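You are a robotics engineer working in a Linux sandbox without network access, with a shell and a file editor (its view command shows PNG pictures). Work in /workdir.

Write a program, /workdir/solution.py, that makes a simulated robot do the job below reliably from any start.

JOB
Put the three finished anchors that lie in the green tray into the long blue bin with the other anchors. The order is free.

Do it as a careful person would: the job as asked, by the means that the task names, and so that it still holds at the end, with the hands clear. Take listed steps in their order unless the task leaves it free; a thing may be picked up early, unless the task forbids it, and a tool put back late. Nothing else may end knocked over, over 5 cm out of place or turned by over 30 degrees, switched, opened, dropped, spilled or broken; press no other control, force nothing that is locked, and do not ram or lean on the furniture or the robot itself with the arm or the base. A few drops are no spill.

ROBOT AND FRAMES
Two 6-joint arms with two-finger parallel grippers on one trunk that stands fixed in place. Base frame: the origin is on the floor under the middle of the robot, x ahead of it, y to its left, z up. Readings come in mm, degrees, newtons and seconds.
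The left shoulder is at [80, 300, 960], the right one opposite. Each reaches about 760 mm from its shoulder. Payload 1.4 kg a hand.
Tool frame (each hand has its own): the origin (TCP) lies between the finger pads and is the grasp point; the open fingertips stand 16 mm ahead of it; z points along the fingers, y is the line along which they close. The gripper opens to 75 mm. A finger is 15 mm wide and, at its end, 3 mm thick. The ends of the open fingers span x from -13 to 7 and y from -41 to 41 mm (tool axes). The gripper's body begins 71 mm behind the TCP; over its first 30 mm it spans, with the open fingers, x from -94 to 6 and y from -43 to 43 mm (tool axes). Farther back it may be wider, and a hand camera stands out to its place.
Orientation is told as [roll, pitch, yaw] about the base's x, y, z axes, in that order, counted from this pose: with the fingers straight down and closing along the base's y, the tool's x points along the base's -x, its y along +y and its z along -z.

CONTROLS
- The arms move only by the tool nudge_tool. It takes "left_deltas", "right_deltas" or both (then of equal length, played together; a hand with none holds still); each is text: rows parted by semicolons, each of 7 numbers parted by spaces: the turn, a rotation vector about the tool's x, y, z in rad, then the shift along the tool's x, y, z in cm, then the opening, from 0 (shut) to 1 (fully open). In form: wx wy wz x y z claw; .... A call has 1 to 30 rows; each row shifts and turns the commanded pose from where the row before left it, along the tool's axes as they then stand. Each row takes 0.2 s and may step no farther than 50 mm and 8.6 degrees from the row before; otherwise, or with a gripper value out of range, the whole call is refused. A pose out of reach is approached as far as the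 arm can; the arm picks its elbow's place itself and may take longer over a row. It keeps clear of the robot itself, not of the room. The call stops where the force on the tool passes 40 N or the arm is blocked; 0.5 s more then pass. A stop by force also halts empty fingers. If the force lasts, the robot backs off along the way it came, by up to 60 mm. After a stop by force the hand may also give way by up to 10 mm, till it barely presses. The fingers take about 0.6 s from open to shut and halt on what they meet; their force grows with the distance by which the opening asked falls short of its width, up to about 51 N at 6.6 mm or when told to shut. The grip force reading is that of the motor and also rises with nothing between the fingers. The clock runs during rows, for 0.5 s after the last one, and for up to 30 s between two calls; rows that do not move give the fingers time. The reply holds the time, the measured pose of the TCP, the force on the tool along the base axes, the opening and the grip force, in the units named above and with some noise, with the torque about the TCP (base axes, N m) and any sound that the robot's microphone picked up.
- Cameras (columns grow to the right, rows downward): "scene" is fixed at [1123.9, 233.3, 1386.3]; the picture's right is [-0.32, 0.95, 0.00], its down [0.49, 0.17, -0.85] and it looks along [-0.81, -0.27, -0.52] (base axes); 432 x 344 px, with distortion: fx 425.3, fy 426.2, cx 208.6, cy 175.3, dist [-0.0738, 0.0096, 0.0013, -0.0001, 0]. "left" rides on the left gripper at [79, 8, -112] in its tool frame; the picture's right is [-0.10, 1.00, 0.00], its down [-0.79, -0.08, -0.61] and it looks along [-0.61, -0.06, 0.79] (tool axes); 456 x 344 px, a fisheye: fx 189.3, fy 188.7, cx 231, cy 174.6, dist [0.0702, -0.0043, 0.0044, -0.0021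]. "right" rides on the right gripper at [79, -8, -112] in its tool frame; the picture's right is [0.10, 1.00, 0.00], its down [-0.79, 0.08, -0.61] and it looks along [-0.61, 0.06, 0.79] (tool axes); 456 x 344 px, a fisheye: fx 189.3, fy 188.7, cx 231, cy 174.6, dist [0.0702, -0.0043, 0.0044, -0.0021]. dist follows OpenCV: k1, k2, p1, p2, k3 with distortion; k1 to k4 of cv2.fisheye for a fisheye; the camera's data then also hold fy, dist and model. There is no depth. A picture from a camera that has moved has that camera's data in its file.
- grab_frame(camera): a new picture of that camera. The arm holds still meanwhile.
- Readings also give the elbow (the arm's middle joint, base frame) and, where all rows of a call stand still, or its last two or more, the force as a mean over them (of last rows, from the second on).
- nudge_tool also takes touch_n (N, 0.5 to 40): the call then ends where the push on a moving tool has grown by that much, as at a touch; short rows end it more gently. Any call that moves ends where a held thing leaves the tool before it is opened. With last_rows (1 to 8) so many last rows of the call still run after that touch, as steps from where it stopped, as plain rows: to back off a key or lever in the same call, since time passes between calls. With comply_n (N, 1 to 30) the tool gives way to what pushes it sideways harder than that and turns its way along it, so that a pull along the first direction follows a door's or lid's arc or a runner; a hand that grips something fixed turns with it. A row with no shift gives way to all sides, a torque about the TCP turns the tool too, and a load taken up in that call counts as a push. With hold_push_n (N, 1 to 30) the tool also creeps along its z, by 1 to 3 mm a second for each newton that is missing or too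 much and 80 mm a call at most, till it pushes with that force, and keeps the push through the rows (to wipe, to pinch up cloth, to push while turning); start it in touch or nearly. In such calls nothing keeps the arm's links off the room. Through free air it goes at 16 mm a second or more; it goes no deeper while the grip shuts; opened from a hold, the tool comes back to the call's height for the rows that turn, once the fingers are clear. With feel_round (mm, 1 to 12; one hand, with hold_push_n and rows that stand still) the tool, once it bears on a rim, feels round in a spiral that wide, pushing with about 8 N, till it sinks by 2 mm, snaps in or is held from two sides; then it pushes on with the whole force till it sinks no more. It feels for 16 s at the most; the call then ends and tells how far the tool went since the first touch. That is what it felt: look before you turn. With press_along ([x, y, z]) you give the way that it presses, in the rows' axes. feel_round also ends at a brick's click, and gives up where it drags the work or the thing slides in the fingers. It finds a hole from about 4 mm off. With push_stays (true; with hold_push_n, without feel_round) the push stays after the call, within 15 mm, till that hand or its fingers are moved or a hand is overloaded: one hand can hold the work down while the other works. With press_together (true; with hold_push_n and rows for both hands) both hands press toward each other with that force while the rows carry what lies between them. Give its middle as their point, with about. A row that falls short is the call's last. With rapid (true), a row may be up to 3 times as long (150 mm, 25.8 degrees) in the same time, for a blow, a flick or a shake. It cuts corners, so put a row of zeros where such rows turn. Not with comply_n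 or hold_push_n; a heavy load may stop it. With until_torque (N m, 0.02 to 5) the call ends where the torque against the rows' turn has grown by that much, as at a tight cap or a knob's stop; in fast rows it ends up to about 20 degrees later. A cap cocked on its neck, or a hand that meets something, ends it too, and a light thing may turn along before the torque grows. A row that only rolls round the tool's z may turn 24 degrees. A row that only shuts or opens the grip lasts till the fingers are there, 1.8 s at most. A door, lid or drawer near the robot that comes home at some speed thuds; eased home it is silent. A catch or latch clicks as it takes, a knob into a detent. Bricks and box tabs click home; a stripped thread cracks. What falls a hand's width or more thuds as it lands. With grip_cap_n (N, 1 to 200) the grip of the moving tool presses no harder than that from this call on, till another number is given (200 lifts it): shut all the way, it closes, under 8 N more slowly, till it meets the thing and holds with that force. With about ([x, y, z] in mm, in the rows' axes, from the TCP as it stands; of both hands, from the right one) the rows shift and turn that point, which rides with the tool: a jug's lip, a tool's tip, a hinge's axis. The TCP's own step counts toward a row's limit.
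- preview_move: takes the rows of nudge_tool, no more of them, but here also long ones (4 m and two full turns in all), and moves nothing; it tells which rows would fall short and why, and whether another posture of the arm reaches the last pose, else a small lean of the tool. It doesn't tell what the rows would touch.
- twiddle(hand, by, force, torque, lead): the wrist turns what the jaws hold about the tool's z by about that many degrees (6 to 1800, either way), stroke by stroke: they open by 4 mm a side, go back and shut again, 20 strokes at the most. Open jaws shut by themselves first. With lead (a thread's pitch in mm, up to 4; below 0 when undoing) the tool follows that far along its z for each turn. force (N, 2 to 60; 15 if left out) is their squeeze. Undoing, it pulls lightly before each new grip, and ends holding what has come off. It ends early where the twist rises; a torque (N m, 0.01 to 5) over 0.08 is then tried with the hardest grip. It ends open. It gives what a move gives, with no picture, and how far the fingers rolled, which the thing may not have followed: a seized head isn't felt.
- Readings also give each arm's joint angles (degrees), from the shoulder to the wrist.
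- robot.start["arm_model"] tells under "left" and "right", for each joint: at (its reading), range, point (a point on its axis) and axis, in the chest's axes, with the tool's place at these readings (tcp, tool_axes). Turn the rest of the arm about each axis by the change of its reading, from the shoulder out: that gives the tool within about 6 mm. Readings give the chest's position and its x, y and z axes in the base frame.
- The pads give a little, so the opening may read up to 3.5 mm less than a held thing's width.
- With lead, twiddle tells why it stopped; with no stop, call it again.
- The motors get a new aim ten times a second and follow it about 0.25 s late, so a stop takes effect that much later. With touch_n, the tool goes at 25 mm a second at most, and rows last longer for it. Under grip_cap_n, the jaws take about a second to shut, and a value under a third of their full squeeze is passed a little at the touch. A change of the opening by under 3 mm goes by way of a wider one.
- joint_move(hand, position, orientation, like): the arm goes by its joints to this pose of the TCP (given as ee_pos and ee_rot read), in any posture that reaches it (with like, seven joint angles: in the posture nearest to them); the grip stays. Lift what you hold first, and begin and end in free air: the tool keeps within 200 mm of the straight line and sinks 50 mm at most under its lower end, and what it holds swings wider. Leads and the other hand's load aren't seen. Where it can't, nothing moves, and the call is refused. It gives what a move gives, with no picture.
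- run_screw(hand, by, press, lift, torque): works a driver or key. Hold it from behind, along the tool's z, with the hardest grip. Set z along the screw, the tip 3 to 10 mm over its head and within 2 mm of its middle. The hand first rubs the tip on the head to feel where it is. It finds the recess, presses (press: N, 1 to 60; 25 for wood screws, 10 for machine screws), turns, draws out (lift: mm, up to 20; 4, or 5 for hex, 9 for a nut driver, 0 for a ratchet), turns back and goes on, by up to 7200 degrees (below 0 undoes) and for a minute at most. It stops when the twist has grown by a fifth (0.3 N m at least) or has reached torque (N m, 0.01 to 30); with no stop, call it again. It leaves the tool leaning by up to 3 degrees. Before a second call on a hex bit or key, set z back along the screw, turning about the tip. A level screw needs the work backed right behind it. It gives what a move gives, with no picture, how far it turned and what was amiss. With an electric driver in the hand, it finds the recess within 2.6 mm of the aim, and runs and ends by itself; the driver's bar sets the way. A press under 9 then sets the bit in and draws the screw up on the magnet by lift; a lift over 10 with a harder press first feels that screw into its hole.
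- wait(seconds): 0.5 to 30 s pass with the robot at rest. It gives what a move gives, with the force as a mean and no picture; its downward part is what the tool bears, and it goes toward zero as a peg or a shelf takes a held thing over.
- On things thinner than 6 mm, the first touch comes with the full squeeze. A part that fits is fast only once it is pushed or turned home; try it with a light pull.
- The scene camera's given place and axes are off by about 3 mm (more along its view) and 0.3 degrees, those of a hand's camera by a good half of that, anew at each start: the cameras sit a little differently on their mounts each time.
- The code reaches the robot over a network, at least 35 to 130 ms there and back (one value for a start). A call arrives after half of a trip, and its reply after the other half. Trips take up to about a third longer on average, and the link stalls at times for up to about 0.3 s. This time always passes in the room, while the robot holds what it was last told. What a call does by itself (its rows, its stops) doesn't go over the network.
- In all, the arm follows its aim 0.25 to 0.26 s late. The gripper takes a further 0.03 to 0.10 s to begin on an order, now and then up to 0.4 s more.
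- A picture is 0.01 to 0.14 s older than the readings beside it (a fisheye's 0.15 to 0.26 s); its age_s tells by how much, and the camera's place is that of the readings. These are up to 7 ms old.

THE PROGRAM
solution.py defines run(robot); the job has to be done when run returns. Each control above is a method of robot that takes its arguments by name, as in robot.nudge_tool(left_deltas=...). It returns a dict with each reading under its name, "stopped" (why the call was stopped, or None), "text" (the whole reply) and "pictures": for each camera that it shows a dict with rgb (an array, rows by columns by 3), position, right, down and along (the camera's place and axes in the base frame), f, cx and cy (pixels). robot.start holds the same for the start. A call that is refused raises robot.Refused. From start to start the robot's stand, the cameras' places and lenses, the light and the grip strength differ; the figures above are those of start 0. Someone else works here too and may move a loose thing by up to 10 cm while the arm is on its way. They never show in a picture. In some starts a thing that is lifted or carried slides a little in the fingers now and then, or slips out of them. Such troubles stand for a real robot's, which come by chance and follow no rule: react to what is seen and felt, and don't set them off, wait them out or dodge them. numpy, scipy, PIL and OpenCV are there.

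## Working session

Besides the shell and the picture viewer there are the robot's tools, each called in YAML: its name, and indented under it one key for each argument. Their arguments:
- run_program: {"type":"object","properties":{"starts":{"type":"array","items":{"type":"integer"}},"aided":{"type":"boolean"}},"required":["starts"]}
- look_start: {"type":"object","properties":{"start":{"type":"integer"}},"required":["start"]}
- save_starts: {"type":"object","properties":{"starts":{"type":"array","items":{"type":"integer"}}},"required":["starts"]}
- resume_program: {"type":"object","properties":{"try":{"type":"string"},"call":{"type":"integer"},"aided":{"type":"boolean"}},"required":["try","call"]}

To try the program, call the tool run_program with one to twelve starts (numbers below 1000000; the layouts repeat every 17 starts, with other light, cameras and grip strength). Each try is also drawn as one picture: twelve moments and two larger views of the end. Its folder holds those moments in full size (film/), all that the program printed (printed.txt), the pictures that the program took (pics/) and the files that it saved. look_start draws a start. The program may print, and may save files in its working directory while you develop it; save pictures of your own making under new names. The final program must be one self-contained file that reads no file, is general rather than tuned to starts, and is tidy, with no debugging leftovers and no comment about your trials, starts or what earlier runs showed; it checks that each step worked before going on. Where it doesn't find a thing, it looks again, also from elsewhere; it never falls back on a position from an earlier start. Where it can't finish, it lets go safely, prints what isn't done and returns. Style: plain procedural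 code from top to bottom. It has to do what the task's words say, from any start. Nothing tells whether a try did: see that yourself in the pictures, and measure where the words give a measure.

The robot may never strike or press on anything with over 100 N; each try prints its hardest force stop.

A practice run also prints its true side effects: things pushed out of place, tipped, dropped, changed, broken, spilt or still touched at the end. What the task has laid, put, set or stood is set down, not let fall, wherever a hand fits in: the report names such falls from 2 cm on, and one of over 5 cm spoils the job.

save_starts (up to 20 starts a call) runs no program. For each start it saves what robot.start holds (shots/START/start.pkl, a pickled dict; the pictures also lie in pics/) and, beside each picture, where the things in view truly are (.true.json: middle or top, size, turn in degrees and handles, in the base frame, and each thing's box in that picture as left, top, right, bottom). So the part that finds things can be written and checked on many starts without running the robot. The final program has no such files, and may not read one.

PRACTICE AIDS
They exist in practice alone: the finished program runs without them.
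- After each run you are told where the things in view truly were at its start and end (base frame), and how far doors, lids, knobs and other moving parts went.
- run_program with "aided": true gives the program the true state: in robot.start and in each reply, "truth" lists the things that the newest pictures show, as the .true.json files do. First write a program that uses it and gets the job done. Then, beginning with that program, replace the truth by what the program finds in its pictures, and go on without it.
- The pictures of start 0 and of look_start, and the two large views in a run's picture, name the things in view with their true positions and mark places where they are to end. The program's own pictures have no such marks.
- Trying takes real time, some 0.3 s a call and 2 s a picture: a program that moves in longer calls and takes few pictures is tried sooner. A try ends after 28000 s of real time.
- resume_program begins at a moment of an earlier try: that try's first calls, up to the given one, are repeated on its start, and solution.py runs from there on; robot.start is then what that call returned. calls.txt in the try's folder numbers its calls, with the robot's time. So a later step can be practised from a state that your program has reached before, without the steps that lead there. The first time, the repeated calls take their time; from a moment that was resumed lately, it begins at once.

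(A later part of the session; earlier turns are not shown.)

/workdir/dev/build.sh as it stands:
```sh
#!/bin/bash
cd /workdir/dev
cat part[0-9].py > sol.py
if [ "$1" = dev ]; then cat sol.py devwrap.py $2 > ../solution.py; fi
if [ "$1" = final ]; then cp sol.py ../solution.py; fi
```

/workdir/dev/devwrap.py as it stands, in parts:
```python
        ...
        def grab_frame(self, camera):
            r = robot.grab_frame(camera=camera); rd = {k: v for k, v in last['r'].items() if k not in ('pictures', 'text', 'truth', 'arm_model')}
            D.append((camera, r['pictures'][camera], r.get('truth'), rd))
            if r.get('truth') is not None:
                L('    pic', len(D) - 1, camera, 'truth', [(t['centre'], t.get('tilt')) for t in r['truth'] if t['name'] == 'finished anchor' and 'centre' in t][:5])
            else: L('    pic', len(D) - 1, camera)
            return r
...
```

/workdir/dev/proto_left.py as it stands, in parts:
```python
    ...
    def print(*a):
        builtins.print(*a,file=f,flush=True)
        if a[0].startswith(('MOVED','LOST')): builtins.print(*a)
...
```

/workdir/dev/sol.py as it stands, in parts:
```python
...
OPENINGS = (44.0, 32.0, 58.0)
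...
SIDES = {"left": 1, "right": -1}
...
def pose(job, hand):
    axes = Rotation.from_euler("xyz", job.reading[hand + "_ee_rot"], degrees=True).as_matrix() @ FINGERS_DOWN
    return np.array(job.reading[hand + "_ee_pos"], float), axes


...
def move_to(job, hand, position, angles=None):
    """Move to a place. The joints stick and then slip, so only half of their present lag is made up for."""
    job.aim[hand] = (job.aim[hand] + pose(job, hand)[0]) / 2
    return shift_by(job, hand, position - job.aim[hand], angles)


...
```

run_program:
  starts: [4001,5102,6203,7304,8405,9506,10607,21708,32809,43910]

```text
start 4001: the program ran to its end; ended at 382 s after 325 calls; force stops 0; side effects: none; picture: runs/029_start4001/film.png
truly, at the start (base frame, mm): finished anchor middle [477.0, 232.0, 763.0], turned -134.0 degrees; blue fabric bin top [539.0, -191.0, 754.0], turned -135.0 degrees; finished anchor middle [517.0, 191.0, 763.0], turned 45.0 degrees; finished anchor middle [554.0, 143.0, 763.0], turned 98.0 degrees; finished anchor middle [479.0, -193.0, 791.0], turned 95.0 degrees; finished anchor middle [477.0, -195.0, 773.0], turned -120.0 degrees; finished anchor middle [518.0, -210.0, 793.0], turned 6.0 degrees; finished anchor middle [433.0, -151.0, 781.0], turned 136.0 degrees; finished anchor middle [553.0, -263.0, 798.0], turned -146.0 degrees; finished anchor middle [494.0, -166.0, 798.0], turned 166.0 degrees; finished anchor middle [528.0, -192.0, 806.0], turned -134.0 degrees; finished anchor middle [452.0, -138.0, 791.0], turned 1.0 degrees; finished anchor middle [528.0, -200.0, 784.0], turned -164.0 degrees; finished anchor middle [549.0, -257.0, 763.0], turned -123.0 degrees; finished anchor middle [563.0, -234.0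, 809.0], turned 52.0 degrees; finished anchor middle [455.0, -149.0, 763.0], turned -131.0 degrees
truly, at the end (base frame, mm): finished anchor middle [484.0, -174.0, 796.0], turned -77.0 degrees; blue fabric bin top [539.0, -191.0, 754.0], turned -135.0 degrees; finished anchor middle [561.0, -210.0, 817.0], turned 118.0 degrees; finished anchor middle [535.0, -172.0, 809.0], turned -142.0 degrees; finished anchor middle [480.0, -193.0, 790.0], turned 98.0 degrees; finished anchor middle [553.0, -265.0, 797.0], turned -143.0 degrees; finished anchor middle [477.0, -195.0, 773.0], turned -120.0 degrees; finished anchor middle [516.0, -208.0, 792.0], turned 2.0 degrees; finished anchor middle [433.0, -151.0, 781.0], turned 132.0 degrees; finished anchor middle [549.0, -257.0, 763.0], turned -123.0 degrees; finished anchor middle [578.0, -266.0, 789.0], turned -2.0 degrees; finished anchor middle [523.0, -190.0, 804.0], turned -148.0 degrees; finished anchor middle [564.0, -236.0, 807.0], turned 51.0 degrees; finished anchor middle [450.0, -138.0, 790.0], turned 2.0 degrees; finished anchor middle [497.0, -164.0, 792.0], turned 167.0 degrees; finished anchor middle [564.0, -231.0, 788.0], turned -133.0 degrees
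Done: 3 anchors set down in the bin, 0 slipped into it.

start 5102: the program ran to its end; ended at 368 s after 324 calls; force stops 0; side effects: none; picture: runs/029_start5102/film.png
truly, at the start (base frame, mm): finished anchor middle [513.0, 197.0, 763.0], turned -134.0 degrees; finished anchor middle [552.0, 156.0, 763.0], turned 45.0 degrees; finished anchor middle [590.0, 108.0, 763.0], turned 98.0 degrees; finished anchor middle [487.0, -174.0, 791.0], turned 1.0 degrees; finished anchor middle [529.0, -201.0, 798.0], turned 166.0 degrees; finished anchor middle [553.0, -245.0, 793.0], turned 6.0 degrees; finished anchor middle [563.0, -228.0, 806.0], turned -134.0 degrees; finished anchor middle [500.0, -157.0, 784.0], turned 60.0 degrees; finished anchor middle [563.0, -236.0, 784.0], turned -164.0 degrees; finished anchor middle [549.0, -179.0, 806.0], turned 52.0 degrees; blue fabric bin middle [574.0, -226.0, 806.0], turned -135.0 degrees; finished anchor middle [589.0, -299.0, 798.0], turned -146.0 degrees; finished anchor middle [525.0, -141.0, 805.0], turned 72.0 degrees; finished anchor middle [524.0, -141.0, 791.0], turned -4.0 degrees; finished anchor middle [599.0, -269.0, 809.0], turned 52.0 degrees; finished anchor middle [563.0, -185.0, 790.0], turned 54.0 degrees
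truly, at the end (base frame, mm): finished anchor middle [519.0, -208.0, 796.0], turned -56.0 degrees; finished anchor middle [565.0, -205.0, 809.0], turned 37.0 degrees; finished anchor middle [577.0, -233.0, 812.0], turned 90.0 degrees; finished anchor middle [485.0, -174.0, 790.0], turned 2.0 degrees; finished anchor middle [551.0, -244.0, 793.0], turned 2.0 degrees; finished anchor middle [557.0, -226.0, 804.0], turned -143.0 degrees; finished anchor middle [532.0, -200.0, 792.0], turned 164.0 degrees; finished anchor middle [599.0, -271.0, 807.0], turned 50.0 degrees; finished anchor middle [498.0, -158.0, 783.0], turned 54.0 degrees; finished anchor middle [613.0, -301.0, 789.0], turned -2.0 degrees; blue fabric bin middle [574.0, -226.0, 806.0], turned -135.0 degrees; finished anchor middle [599.0, -266.0, 788.0], turned -134.0 degrees; finished anchor middle [605.0, -250.0, 792.0], turned 92.0 degrees; finished anchor middle [553.0, -172.0, 802.0], turned 40.0 degrees; finished anchor middle [523.0, -143.0, 791.0], turned -6.0 degrees; finished anchor middle [563.0, -185.0, 789.0], turned 53.0 degrees
Done: 3 anchors set down in the bin, 0 slipped into it.

start 6203: the program ran to its end; ended at 386 s after 326 calls; force stops 0; side effects: none; picture: runs/029_start6203/film.png
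truly, at the start (base frame, mm): finished anchor middle [513.0, 197.0, 763.0], turned -134.0 degrees; finished anchor middle [552.0, 156.0, 763.0], turned 45.0 degrees; finished anchor middle [590.0, 108.0, 763.0], turned 98.0 degrees; finished anchor middle [469.0, -186.0, 781.0], turned 136.0 degrees; finished anchor middle [515.0, -228.0, 791.0], turned 95.0 degrees; finished anchor middle [487.0, -174.0, 791.0], turned 1.0 degrees; finished anchor middle [529.0, -201.0, 798.0], turned 166.0 degrees; finished anchor middle [553.0, -245.0, 793.0], turned 6.0 degrees; finished anchor middle [563.0, -228.0, 806.0], turned -134.0 degrees; finished anchor middle [563.0, -236.0, 784.0], turned -164.0 degrees; finished anchor middle [589.0, -299.0, 798.0], turned -146.0 degrees; blue fabric bin middle [574.0, -226.0, 806.0], turned -135.0 degrees; finished anchor middle [525.0, -141.0, 805.0], turned 72.0 degrees; finished anchor middle [599.0, -269.0, 809.0], turned 52.0 degrees; finished anchor middle [599.0, -266.0, 788.0], turned -133.0 degrees; finished anchor middle [605.0, -250.0, 792.0], turned 92.0 degrees
truly, at the end (base frame, mm): finished anchor middle [521.0, -202.0, 810.0], turned -19.0 degrees; finished anchor middle [590.0, -247.0, 816.0], turned -136.0 degrees; finished anchor middle [566.0, -213.0, 808.0], turned 99.0 degrees; finished anchor middle [515.0, -229.0, 790.0], turned 102.0 degrees; finished anchor middle [469.0, -186.0, 781.0], turned 132.0 degrees; finished anchor middle [548.0, -234.0, 805.0], turned 46.0 degrees; finished anchor middle [551.0, -244.0, 793.0], turned 6.0 degrees; finished anchor middle [486.0, -174.0, 790.0], turned 2.0 degrees; finished anchor middle [588.0, -300.0, 797.0], turned -144.0 degrees; finished anchor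 middle [528.0, -200.0, 795.0], turned 174.0 degrees; finished anchor middle [490.0, -184.0, 763.0], turned -132.0 degrees; finished anchor middle [599.0, -271.0, 807.0], turned 54.0 degrees; finished anchor middle [613.0, -301.0, 789.0], turned -1.0 degrees; blue fabric bin middle [574.0, -226.0, 806.0], turned -135.0 degrees; finished anchor middle [599.0, -266.0, 788.0], turned -133.0 degrees; finished anchor middle [605.0, -250.0, 792.0], turned 92.0 degrees
Done: 3 anchors set down in the bin, 0 slipped into it.

start 7304: the program ran to its end; ended at 366 s after 335 calls; force stops 0; side effects: none; picture: runs/029_start7304/film.png
truly, at the start (base frame, mm): finished anchor middle [513.0, 197.0, 763.0], turned -134.0 degrees; finished anchor middle [552.0, 156.0, 763.0], turned 45.0 degrees; finished anchor middle [590.0, 108.0, 763.0], turned 98.0 degrees; finished anchor middle [515.0, -228.0, 791.0], turned 95.0 degrees; finished anchor middle [469.0, -186.0, 781.0], turned 136.0 degrees; finished anchor middle [487.0, -174.0, 791.0], turned 1.0 degrees; finished anchor middle [529.0, -201.0, 798.0], turned 166.0 degrees; finished anchor middle [553.0, -245.0, 793.0], turned 6.0 degrees; finished anchor middle [563.0, -228.0, 806.0], turned -134.0 degrees; finished anchor middle [563.0, -236.0, 784.0], turned -164.0 degrees; finished anchor middle [589.0, -299.0, 798.0], turned -146.0 degrees; blue fabric bin middle [574.0, -226.0, 806.0], turned -135.0 degrees; finished anchor middle [525.0, -141.0, 805.0], turned 72.0 degrees; finished anchor middle [599.0, -269.0, 809.0], turned 52.0 degrees; finished anchor middle [599.0, -266.0, 788.0], turned -133.0 degrees; finished anchor middle [605.0, -250.0, 792.0], turned 92.0 degrees
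truly, at the end (base frame, mm): finished anchor middle [526.0, -201.0, 813.0], turned -34.0 degrees; finished anchor middle [582.0, -244.0, 820.0], turned -127.0 degrees; finished anchor middle [568.0, -220.0, 807.0], turned 57.0 degrees; finished anchor middle [515.0, -228.0, 790.0], turned 99.0 degrees; finished anchor middle [469.0, -186.0, 781.0], turned 135.0 degrees; finished anchor middle [551.0, -233.0, 805.0], turned -116.0 degrees; finished anchor middle [552.0, -244.0, 793.0], turned 6.0 degrees; finished anchor middle [487.0, -174.0, 790.0], turned 1.0 degrees; finished anchor middle [589.0, -299.0, 798.0], turned -145.0 degrees; finished anchor middle [529.0, -201.0, 797.0], turned 169.0 degrees; finished anchor middle [598.0, -270.0, 808.0], turned 53.0 degrees; finished anchor middle [612.0, -301.0, 789.0], turned -2.0 degrees; blue fabric bin middle [574.0, -226.0, 806.0], turned -135.0 degrees; finished anchor middle [599.0, -267.0, 788.0], turned -133.0 degrees; finished anchor middle [605.0, -250.0, 792.0], turned 91.0 degrees; finished anchor middle [617.0, -290.0, 777.0], turned -9.0 degrees
Done: 3 anchors set down in the bin, 0 slipped into it.

start 8405: the program ran to its end; ended at 300 s after 310 calls; force stops 0; side effects: none; picture: runs/029_start8405/film.png
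truly, at the start (base frame, mm): finished anchor middle [442.0, 197.0, 763.0], turned -134.0 degrees; finished anchor middle [481.0, 156.0, 763.0], turned 45.0 degrees; finished anchor middle [519.0, 108.0, 763.0], turned 98.0 degrees; finished anchor middle [444.0, -228.0, 791.0], turned 95.0 degrees; finished anchor middle [482.0, -245.0, 793.0], turned 6.0 degrees; finished anchor middle [441.0, -230.0, 773.0], turned -120.0 degrees; finished anchor middle [493.0, -228.0, 806.0], turned -134.0 degrees; finished anchor middle [458.0, -201.0, 798.0], turned 166.0 degrees; finished anchor middle [398.0, -186.0, 781.0], turned 136.0 degrees; finished anchor middle [518.0, -299.0, 798.0], turned -146.0 degrees; finished anchor middle [492.0, -236.0, 784.0], turned -164.0 degrees; finished anchor middle [528.0, -269.0, 809.0], turned 52.0 degrees; finished anchor middle [417.0, -174.0, 791.0], turned 1.0 degrees; blue fabric bin middle [503.0, -226.0, 806.0], turned -135.0 degrees; finished anchor middle [478.0, -179.0, 806.0], turned 52.0 degrees; finished anchor middle [528.0, -266.0, 788.0], turned -133.0 degrees
truly, at the end (base frame, mm): finished anchor middle [446.0, -215.0, 798.0], turned -150.0 degrees; finished anchor middle [518.0, -242.0, 820.0], turned -140.0 degrees; finished anchor middle [497.0, -208.0, 809.0], turned -156.0 degrees; finished anchor middle [444.0, -229.0, 790.0], turned 111.0 degrees; finished anchor middle [518.0, -300.0, 797.0], turned -145.0 degrees; finished anchor middle [480.0, -244.0, 793.0], turned 4.0 degrees; finished anchor middle [398.0, -186.0, 781.0], turned 134.0 degrees; finished anchor middle [490.0, -228.0, 805.0], turned -135.0 degrees; finished anchor middle [527.0, -270.0, 807.0], turned 52.0 degrees; finished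 anchor middle [458.0, -201.0, 797.0], turned 171.0 degrees; finished anchor middle [542.0, -301.0, 789.0], turned -1.0 degrees; finished anchor middle [414.0, -174.0, 789.0], turned 2.0 degrees; finished anchor middle [528.0, -266.0, 788.0], turned -133.0 degrees; blue fabric bin middle [504.0, -226.0, 806.0], turned -135.0 degrees; finished anchor middle [419.0, -184.0, 763.0], turned -132.0 degrees; finished anchor middle [535.0, -250.0, 792.0], turned 92.0 degrees
Done: 3 anchors set down in the bin, 0 slipped into it.

start 9506: the program ran to its end; ended at 366 s after 312 calls; force stops 0; side effects: none; picture: runs/029_start9506/film.png
truly, at the start (base frame, mm): finished anchor middle [477.0, 232.0, 763.0], turned -134.0 degrees; blue fabric bin top [539.0, -191.0, 754.0], turned -135.0 degrees; finished anchor middle [517.0, 191.0, 763.0], turned 45.0 degrees; finished anchor middle [554.0, 143.0, 763.0], turned 98.0 degrees; finished anchor middle [479.0, -193.0, 791.0], turned 95.0 degrees; finished anchor middle [477.0, -195.0, 773.0], turned -120.0 degrees; finished anchor middle [518.0, -210.0, 793.0], turned 6.0 degrees; finished anchor middle [433.0, -151.0, 781.0], turned 136.0 degrees; finished anchor middle [553.0, -263.0, 798.0], turned -146.0 degrees; finished anchor middle [494.0, -166.0, 798.0], turned 166.0 degrees; finished anchor middle [528.0, -192.0, 806.0], turned -134.0 degrees; finished anchor middle [452.0, -138.0, 791.0], turned 1.0 degrees; finished anchor middle [528.0, -200.0, 784.0], turned -164.0 degrees; finished anchor middle [549.0, -257.0, 763.0], turned -123.0 degrees; finished anchor middle [563.0, -234.0, 809.0], turned 52.0 degrees; blue fabric bin middle [539.0, -191.0, 806.0], turned -135.0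 degrees
truly, at the end (base frame, mm): finished anchor middle [485.0, -157.0, 803.0], turned -42.0 degrees; finished anchor middle [555.0, -210.0, 822.0], turned -130.0 degrees; finished anchor middle [532.0, -180.0, 813.0], turned -119.0 degrees; finished anchor middle [479.0, -193.0, 790.0], turned 103.0 degrees; finished anchor middle [554.0, -264.0, 798.0], turned -146.0 degrees; finished anchor middle [477.0, -195.0, 773.0], turned -119.0 degrees; finished anchor middle [518.0, -209.0, 792.0], turned 5.0 degrees; finished anchor middle [433.0, -150.0, 781.0], turned 133.0 degrees; finished anchor middle [549.0, -257.0, 763.0], turned -123.0 degrees; finished anchor middle [516.0, -211.0, 763.0], turned -121.0 degrees; finished anchor middle [577.0, -265.0, 789.0], turned -2.0 degrees; finished anchor middle [528.0, -192.0, 806.0], turned -135.0 degrees; finished anchor middle [563.0, -234.0, 808.0], turned 54.0 degrees; finished anchor middle [449.0, -138.0, 789.0], turned 4.0 degrees; finished anchor middle [497.0, -164.0, 791.0], turned 163.0 degrees; finished anchor middle [564.0, -231.0, 788.0], turned -134.0 degrees
Done: 3 anchors set down in the bin, 0 slipped into it.

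start 10607: the program ran to its end; ended at 365 s after 326 calls; force stops 0; side effects: none; picture: runs/029_start10607/film.png
truly, at the start (base frame, mm): finished anchor middle [513.0, 197.0, 763.0], turned -134.0 degrees; finished anchor middle [552.0, 156.0, 763.0], turned 45.0 degrees; finished anchor middle [590.0, 108.0, 763.0], turned 98.0 degrees; finished anchor middle [469.0, -186.0, 781.0], turned 136.0 degrees; finished anchor middle [529.0, -201.0, 798.0], turned 166.0 degrees; finished anchor middle [553.0, -245.0, 793.0], turned 6.0 degrees; finished anchor middle [563.0, -228.0, 806.0], turned -134.0 degrees; finished anchor middle [500.0, -157.0, 784.0], turned 60.0 degrees; finished anchor middle [563.0, -236.0, 784.0], turned -164.0 degrees; finished anchor middle [549.0, -179.0, 806.0], turned 52.0 degrees; finished anchor middle [589.0, -299.0, 798.0], turned -146.0 degrees; blue fabric bin middle [574.0, -226.0, 806.0], turned -135.0 degrees; finished anchor middle [525.0, -141.0, 805.0], turned 72.0 degrees; finished anchor middle [524.0, -141.0, 791.0], turned -4.0 degrees; finished anchor middle [599.0, -269.0, 809.0], turned 52.0 degrees; finished anchor middle [563.0, -185.0, 790.0], turned 54.0 degrees
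truly, at the end (base frame, mm): finished anchor middle [515.0, -184.0, 798.0], turned -41.0 degrees; blue fabric bin top [574.0, -226.0, 754.0], turned -135.0 degrees; finished anchor middle [569.0, -208.0, 809.0], turned -124.0 degrees; finished anchor middle [586.0, -241.0, 815.0], turned 17.0 degrees; finished anchor middle [551.0, -233.0, 805.0], turned 37.0 degrees; finished anchor middle [486.0, -174.0, 790.0], turned 1.0 degrees; finished anchor middle [553.0, -244.0, 792.0], turned 4.0 degrees; finished anchor middle [589.0, -299.0, 798.0], turned -146.0 degrees; finished anchor middle [532.0, -200.0, 792.0], turned 164.0 degrees; finished anchor middle [599.0, -270.0, 808.0], turned 53.0 degrees; finished anchor middle [499.0, -158.0, 783.0], turned 55.0 degrees; finished anchor middle [613.0, -301.0, 789.0], turned -2.0 degrees; blue fabric bin middle [574.0, -226.0, 806.0], turned -135.0 degrees; finished anchor middle [599.0, -266.0, 788.0], turned -133.0 degrees; finished anchor middle [488.0, -138.0, 776.0], turned -47.0 degrees; finished anchor middle [606.0, -250.0, 792.0], turned 93.0 degrees
Done: 3 anchors set down in the bin, 0 slipped into it.

start 21708: the program ran to its end; ended at 355 s after 313 calls; force stops 0; side effects: none; picture: runs/029_start21708/film.png
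truly, at the start (base frame, mm): finished anchor middle [513.0, 197.0, 763.0], turned -134.0 degrees; blue fabric bin top [574.0, -226.0, 754.0], turned -135.0 degrees; finished anchor middle [552.0, 156.0, 763.0], turned 45.0 degrees; finished anchor middle [590.0, 108.0, 763.0], turned 98.0 degrees; finished anchor middle [515.0, -228.0, 791.0], turned 95.0 degrees; finished anchor middle [469.0, -186.0, 781.0], turned 136.0 degrees; finished anchor middle [512.0, -230.0, 773.0], turned -120.0 degrees; finished anchor middle [487.0, -174.0, 791.0], turned 1.0 degrees; finished anchor middle [529.0, -201.0, 798.0], turned 166.0 degrees; finished anchor middle [553.0, -245.0, 793.0], turned 6.0 degrees; finished anchor middle [490.0, -184.0, 763.0], turned -131.0 degrees; finished anchor middle [563.0, -228.0, 806.0], turned -134.0 degrees; finished anchor middle [551.0, -246.0, 763.0], turned -122.0 degrees; finished anchor middle [549.0, -232.0, 774.0], turned -51.0 degrees; finished anchor middle [500.0, -157.0, 784.0], turned 60.0 degrees; finished anchor middle [563.0, -236.0, 784.0], turned -164.0 degrees
truly, at the end (base frame, mm): finished anchor middle [518.0, -218.0, 799.0], turned 54.0 degrees; finished anchor middle [593.0, -243.0, 820.0], turned -149.0 degrees; finished anchor middle [572.0, -209.0, 808.0], turned 158.0 degrees; finished anchor middle [515.0, -229.0, 790.0], turned 98.0 degrees; finished anchor middle [468.0, -186.0, 781.0], turned 135.0 degrees; finished anchor middle [512.0, -230.0, 773.0], turned -120.0 degrees; finished anchor middle [552.0, -245.0, 793.0], turned 5.0 degrees; finished anchor middle [486.0, -174.0, 790.0], turned 2.0 degrees; finished anchor middle [588.0, -300.0, 798.0], turned -144.0 degrees; finished anchor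 middle [530.0, -201.0, 797.0], turned 168.0 degrees; finished anchor middle [560.0, -228.0, 806.0], turned -136.0 degrees; finished anchor middle [551.0, -246.0, 763.0], turned -122.0 degrees; finished anchor middle [584.0, -293.0, 763.0], turned -123.0 degrees; finished anchor middle [599.0, -270.0, 808.0], turned 52.0 degrees; finished anchor middle [612.0, -301.0, 789.0], turned -1.0 degrees; blue fabric bin middle [574.0, -226.0, 806.0], turned -135.0 degrees
Done: 3 anchors set down in the bin, 0 slipped into it.

start 32809: the program ran to its end; ended at 372 s after 328 calls; force stops 0; side effects: none; picture: runs/029_start32809/film.png
truly, at the start (base frame, mm): finished anchor middle [513.0, 197.0, 763.0], turned -134.0 degrees; finished anchor middle [552.0, 156.0, 763.0], turned 45.0 degrees; finished anchor middle [590.0, 108.0, 763.0], turned 98.0 degrees; finished anchor middle [469.0, -186.0, 781.0], turned 136.0 degrees; finished anchor middle [515.0, -228.0, 791.0], turned 95.0 degrees; finished anchor middle [487.0, -174.0, 791.0], turned 1.0 degrees; finished anchor middle [563.0, -228.0, 806.0], turned -134.0 degrees; blue fabric bin middle [574.0, -226.0, 806.0], turned -135.0 degrees; finished anchor middle [589.0, -299.0, 798.0], turned -146.0 degrees; finished anchor middle [525.0, -141.0, 805.0], turned 72.0 degrees; finished anchor middle [599.0, -269.0, 809.0], turned 52.0 degrees; finished anchor middle [599.0, -266.0, 788.0], turned -133.0 degrees; green checking tray middle [552.0, 156.0, 758.0], turned -135.0 degrees; finished anchor middle [631.0, -229.0, 802.0], turned -118.0 degrees; finished anchor middle [622.0, -234.0, 790.0], turned -110.0 degrees; finished anchor middle [642.0, -323.0, 786.0], turned 115.0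 degrees
truly, at the end (base frame, mm): finished anchor middle [517.0, -217.0, 799.0], turned -47.0 degrees; finished anchor middle [582.0, -239.0, 818.0], turned -134.0 degrees; finished anchor middle [515.0, -229.0, 790.0], turned 101.0 degrees; finished anchor middle [469.0, -186.0, 781.0], turned 134.0 degrees; finished anchor middle [486.0, -174.0, 790.0], turned 1.0 degrees; finished anchor middle [557.0, -232.0, 807.0], turned -126.0 degrees; finished anchor middle [589.0, -299.0, 798.0], turned -146.0 degrees; finished anchor middle [529.0, -201.0, 797.0], turned 167.0 degrees; finished anchor middle [599.0, -270.0, 808.0], turned 53.0 degrees; blue fabric bin middle [574.0, -226.0, 806.0], turned -135.0 degrees; finished anchor middle [599.0, -266.0, 788.0], turned -133.0 degrees; finished anchor middle [642.0, -323.0, 786.0], turned 115.0 degrees; green checking tray middle [550.0, 157.0, 758.0], turned -135.0 degrees; finished anchor middle [674.0, -285.0, 786.0], turned -30.0 degrees; red box lid middle [717.0, -454.0, 819.0], turned -138.0 degrees; red gift box middle [717.0, -454.0, 791.0], turned -138.0 degrees
Done: 3 anchors set down in the bin, 0 slipped into it.

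start 43910: the program ran to its end; ended at 363 s after 323 calls; force stops 0; side effects: none; picture: runs/029_start43910/film.png
truly, at the start (base frame, mm): finished anchor middle [513.0, 197.0, 763.0], turned -134.0 degrees; finished anchor middle [552.0, 156.0, 763.0], turned 45.0 degrees; finished anchor middle [590.0, 108.0, 763.0], turned 98.0 degrees; finished anchor middle [469.0, -186.0, 781.0], turned 136.0 degrees; finished anchor middle [515.0, -228.0, 791.0], turned 95.0 degrees; finished anchor middle [512.0, -230.0, 773.0], turned -120.0 degrees; finished anchor middle [487.0, -174.0, 791.0], turned 1.0 degrees; finished anchor middle [529.0, -201.0, 798.0], turned 166.0 degrees; finished anchor middle [553.0, -245.0, 793.0], turned 6.0 degrees; finished anchor middle [563.0, -228.0, 806.0], turned -134.0 degrees; finished anchor middle [500.0, -157.0, 784.0], turned 60.0 degrees; finished anchor middle [563.0, -236.0, 784.0], turned -164.0 degrees; finished anchor middle [549.0, -179.0, 806.0], turned 52.0 degrees; blue fabric bin middle [574.0, -226.0, 806.0], turned -135.0 degrees; finished anchor middle [589.0, -299.0, 798.0], turned -146.0 degrees; finished anchor middle [525.0, -141.0, 805.0], turned 72.0 degrees
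truly, at the end (base frame, mm): finished anchor middle [518.0, -217.0, 799.0], turned -85.0 degrees; finished anchor middle [519.0, -183.0, 811.0], turned -112.0 degrees; finished anchor middle [571.0, -209.0, 808.0], turned -120.0 degrees; finished anchor middle [515.0, -229.0, 790.0], turned 98.0 degrees; finished anchor middle [469.0, -186.0, 781.0], turned 135.0 degrees; finished anchor middle [486.0, -174.0, 790.0], turned 2.0 degrees; finished anchor middle [552.0, -244.0, 793.0], turned 4.0 degrees; finished anchor middle [588.0, -300.0, 798.0], turned -145.0 degrees; finished anchor middle [530.0, -201.0, 794.0], turned 172.0 degrees; finished anchor middle [560.0, -226.0, 806.0], turned -133.0 degrees; finished anchor middle [585.0, -293.0, 763.0], turned -123.0 degrees; finished anchor middle [599.0, -270.0, 808.0], turned 53.0 degrees; finished anchor middle [612.0, -301.0, 789.0], turned -2.0 degrees; finished anchor middle [499.0, -157.0, 783.0], turned 55.0 degrees; blue fabric bin middle [574.0, -226.0, 806.0], turned -135.0 degrees; finished anchor middle [599.0, -266.0, 788.0], turned -134.0 degrees
Done: 3 anchors set down in the bin, 0 slipped into it.
```

```bash
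cd /workdir && tail -4 runs/029_start32809/calls.txt | cut -c1-160; python3 - <<'E'
import glob
from PIL import Image, ImageDraw
ims=[]
for d in sorted(glob.glob('runs/029_*'),key=lambda d:int(d.split('start')[1])):
    f=sorted(glob.glob(d+'/film/*.png'))[-1]
    im=Image.open(f).convert('RGB').resize((432,344)); ImageDraw.Draw(im).text((4,4),d.split('start')[1],fill='yellow'); ims.append(im)
M=Image.new('RGB',(432*4,344*3))
for i,im in enumerate(ims): M.paste(im,(432*(i%4),344*(i//4)))
M.save('dev/final_ends.png')
E
```

```text
325 368.2 s nudge_tool
326 369.1 s nudge_tool
327 372.3 s nudge_tool
328 372.4 s grab_frame
```

View /workdir/dev/final_ends.png

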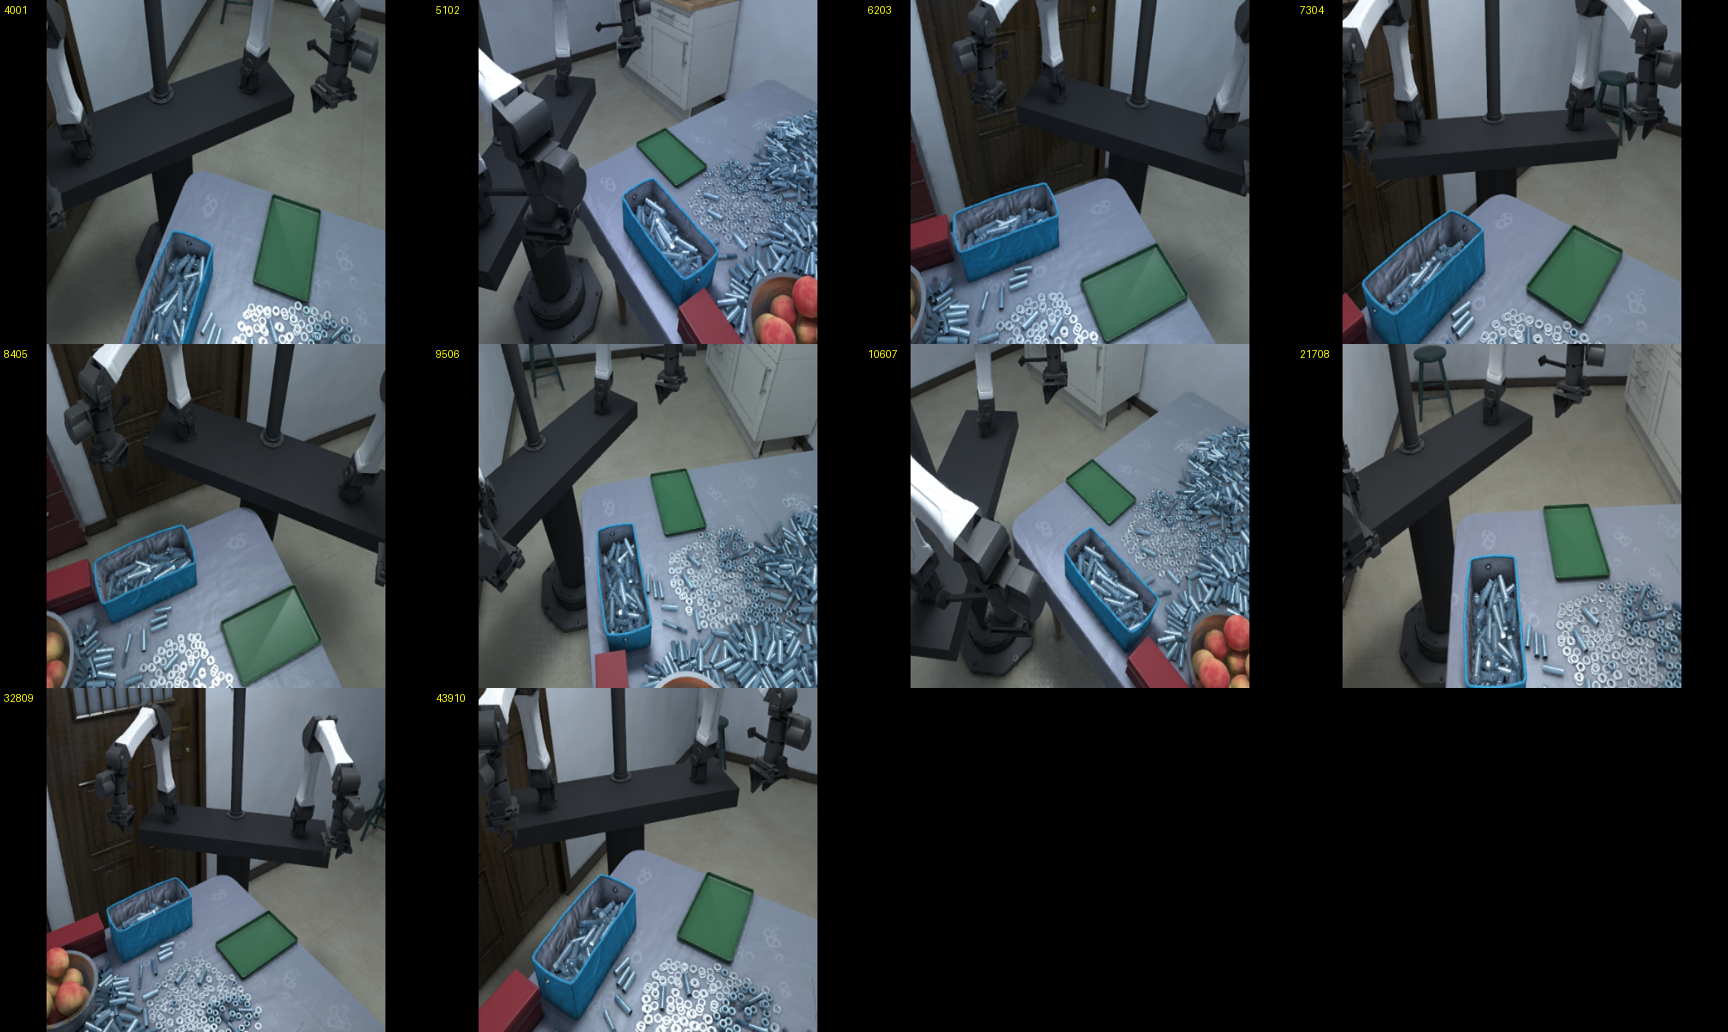

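```bash
cd /workdir/dev && (cat sol.py; cat <<'E'


def run(robot):
    job = SimpleNamespace(robot=robot, reading=robot.start, opening=dict.fromkeys(SIDES, OPENINGS[0]))
    job.aim = {hand: pose(job, hand)[0] for hand in SIDES}
    move_to(job, "right", np.array([550.0, -200.0, 940.0]), (-45, 10, 0))
    for t in robot.grab_frame(camera="right")["truth"][:6]:
        print(t["name"], t.get("centre"))
E
) > ../solution.py
```

```text
(no output)
```

resume_program:
  try: "029_start32809"
  call: 328
  aided: true

```text
start 32809: the program ran to its end; ended at 374 s after 2 calls; force stops 0; side effects: none; picture: runs/030_start32809/film.png
truly, at the start (base frame, mm): finished anchor middle [513.0, 197.0, 763.0], turned -134.0 degrees; finished anchor middle [552.0, 156.0, 763.0], turned 45.0 degrees; finished anchor middle [590.0, 108.0, 763.0], turned 98.0 degrees; finished anchor middle [469.0, -186.0, 781.0], turned 136.0 degrees; finished anchor middle [515.0, -228.0, 791.0], turned 95.0 degrees; finished anchor middle [487.0, -174.0, 791.0], turned 1.0 degrees; finished anchor middle [563.0, -228.0, 806.0], turned -134.0 degrees; blue fabric bin middle [574.0, -226.0, 806.0], turned -135.0 degrees; finished anchor middle [589.0, -299.0, 798.0], turned -146.0 degrees; finished anchor middle [525.0, -141.0, 805.0], turned 72.0 degrees; finished anchor middle [599.0, -269.0, 809.0], turned 52.0 degrees; finished anchor middle [599.0, -266.0, 788.0], turned -133.0 degrees; green checking tray middle [552.0, 156.0, 758.0], turned -135.0 degrees; finished anchor middle [631.0, -229.0, 802.0], turned -118.0 degrees; finished anchor middle [622.0, -234.0, 790.0], turned -110.0 degrees; finished anchor middle [642.0, -323.0, 786.0], turned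 115.0 degrees
truly, at the end (base frame, mm): finished anchor middle [518.0, -217.0, 799.0], turned 11.0 degrees; finished anchor middle [583.0, -237.0, 819.0], turned -129.0 degrees; finished anchor middle [568.0, -207.0, 808.0], turned 84.0 degrees; finished anchor middle [563.0, -225.0, 805.0], turned -131.0 degrees; finished anchor middle [550.0, -177.0, 805.0], turned 53.0 degrees; finished anchor middle [529.0, -201.0, 796.0], turned 168.0 degrees; finished anchor middle [514.0, -229.0, 790.0], turned 102.0 degrees; finished anchor middle [552.0, -244.0, 793.0], turned 6.0 degrees; finished anchor middle [525.0, -139.0, 806.0], turned 75.0 degrees; blue fabric bin middle [574.0, -226.0, 806.0], turned -135.0 degrees; finished anchor middle [563.0, -185.0, 790.0], turned 54.0 degrees; finished anchor middle [599.0, -269.0, 808.0], turned 52.0 degrees; finished anchor middle [563.0, -235.0, 783.0], turned -166.0 degrees; finished anchor middle [486.0, -174.0, 790.0], turned 2.0 degrees; finished anchor middle [523.0, -142.0, 791.0], turned -4.0 degrees; finished anchor middle [562.0, -158.0, 791.0], turned -23.0 degrees
finished anchor [518.0, -217.0, 799.0]
finished anchor [583.0, -237.0, 819.0]
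finished anchor [568.0, -207.0, 808.0]
finished anchor [563.0, -225.0, 805.0]
finished anchor [550.0, -177.0, 805.0]
finished anchor [529.0, -201.0, 796.0]
```

```bash
cd /workdir/dev && ./build.sh final && cmp ../solution.py ../runs/029_start32809/solution.py && echo "final file restored, identical to the tested one"
```

```text
final file restored, identical to the tested one
```

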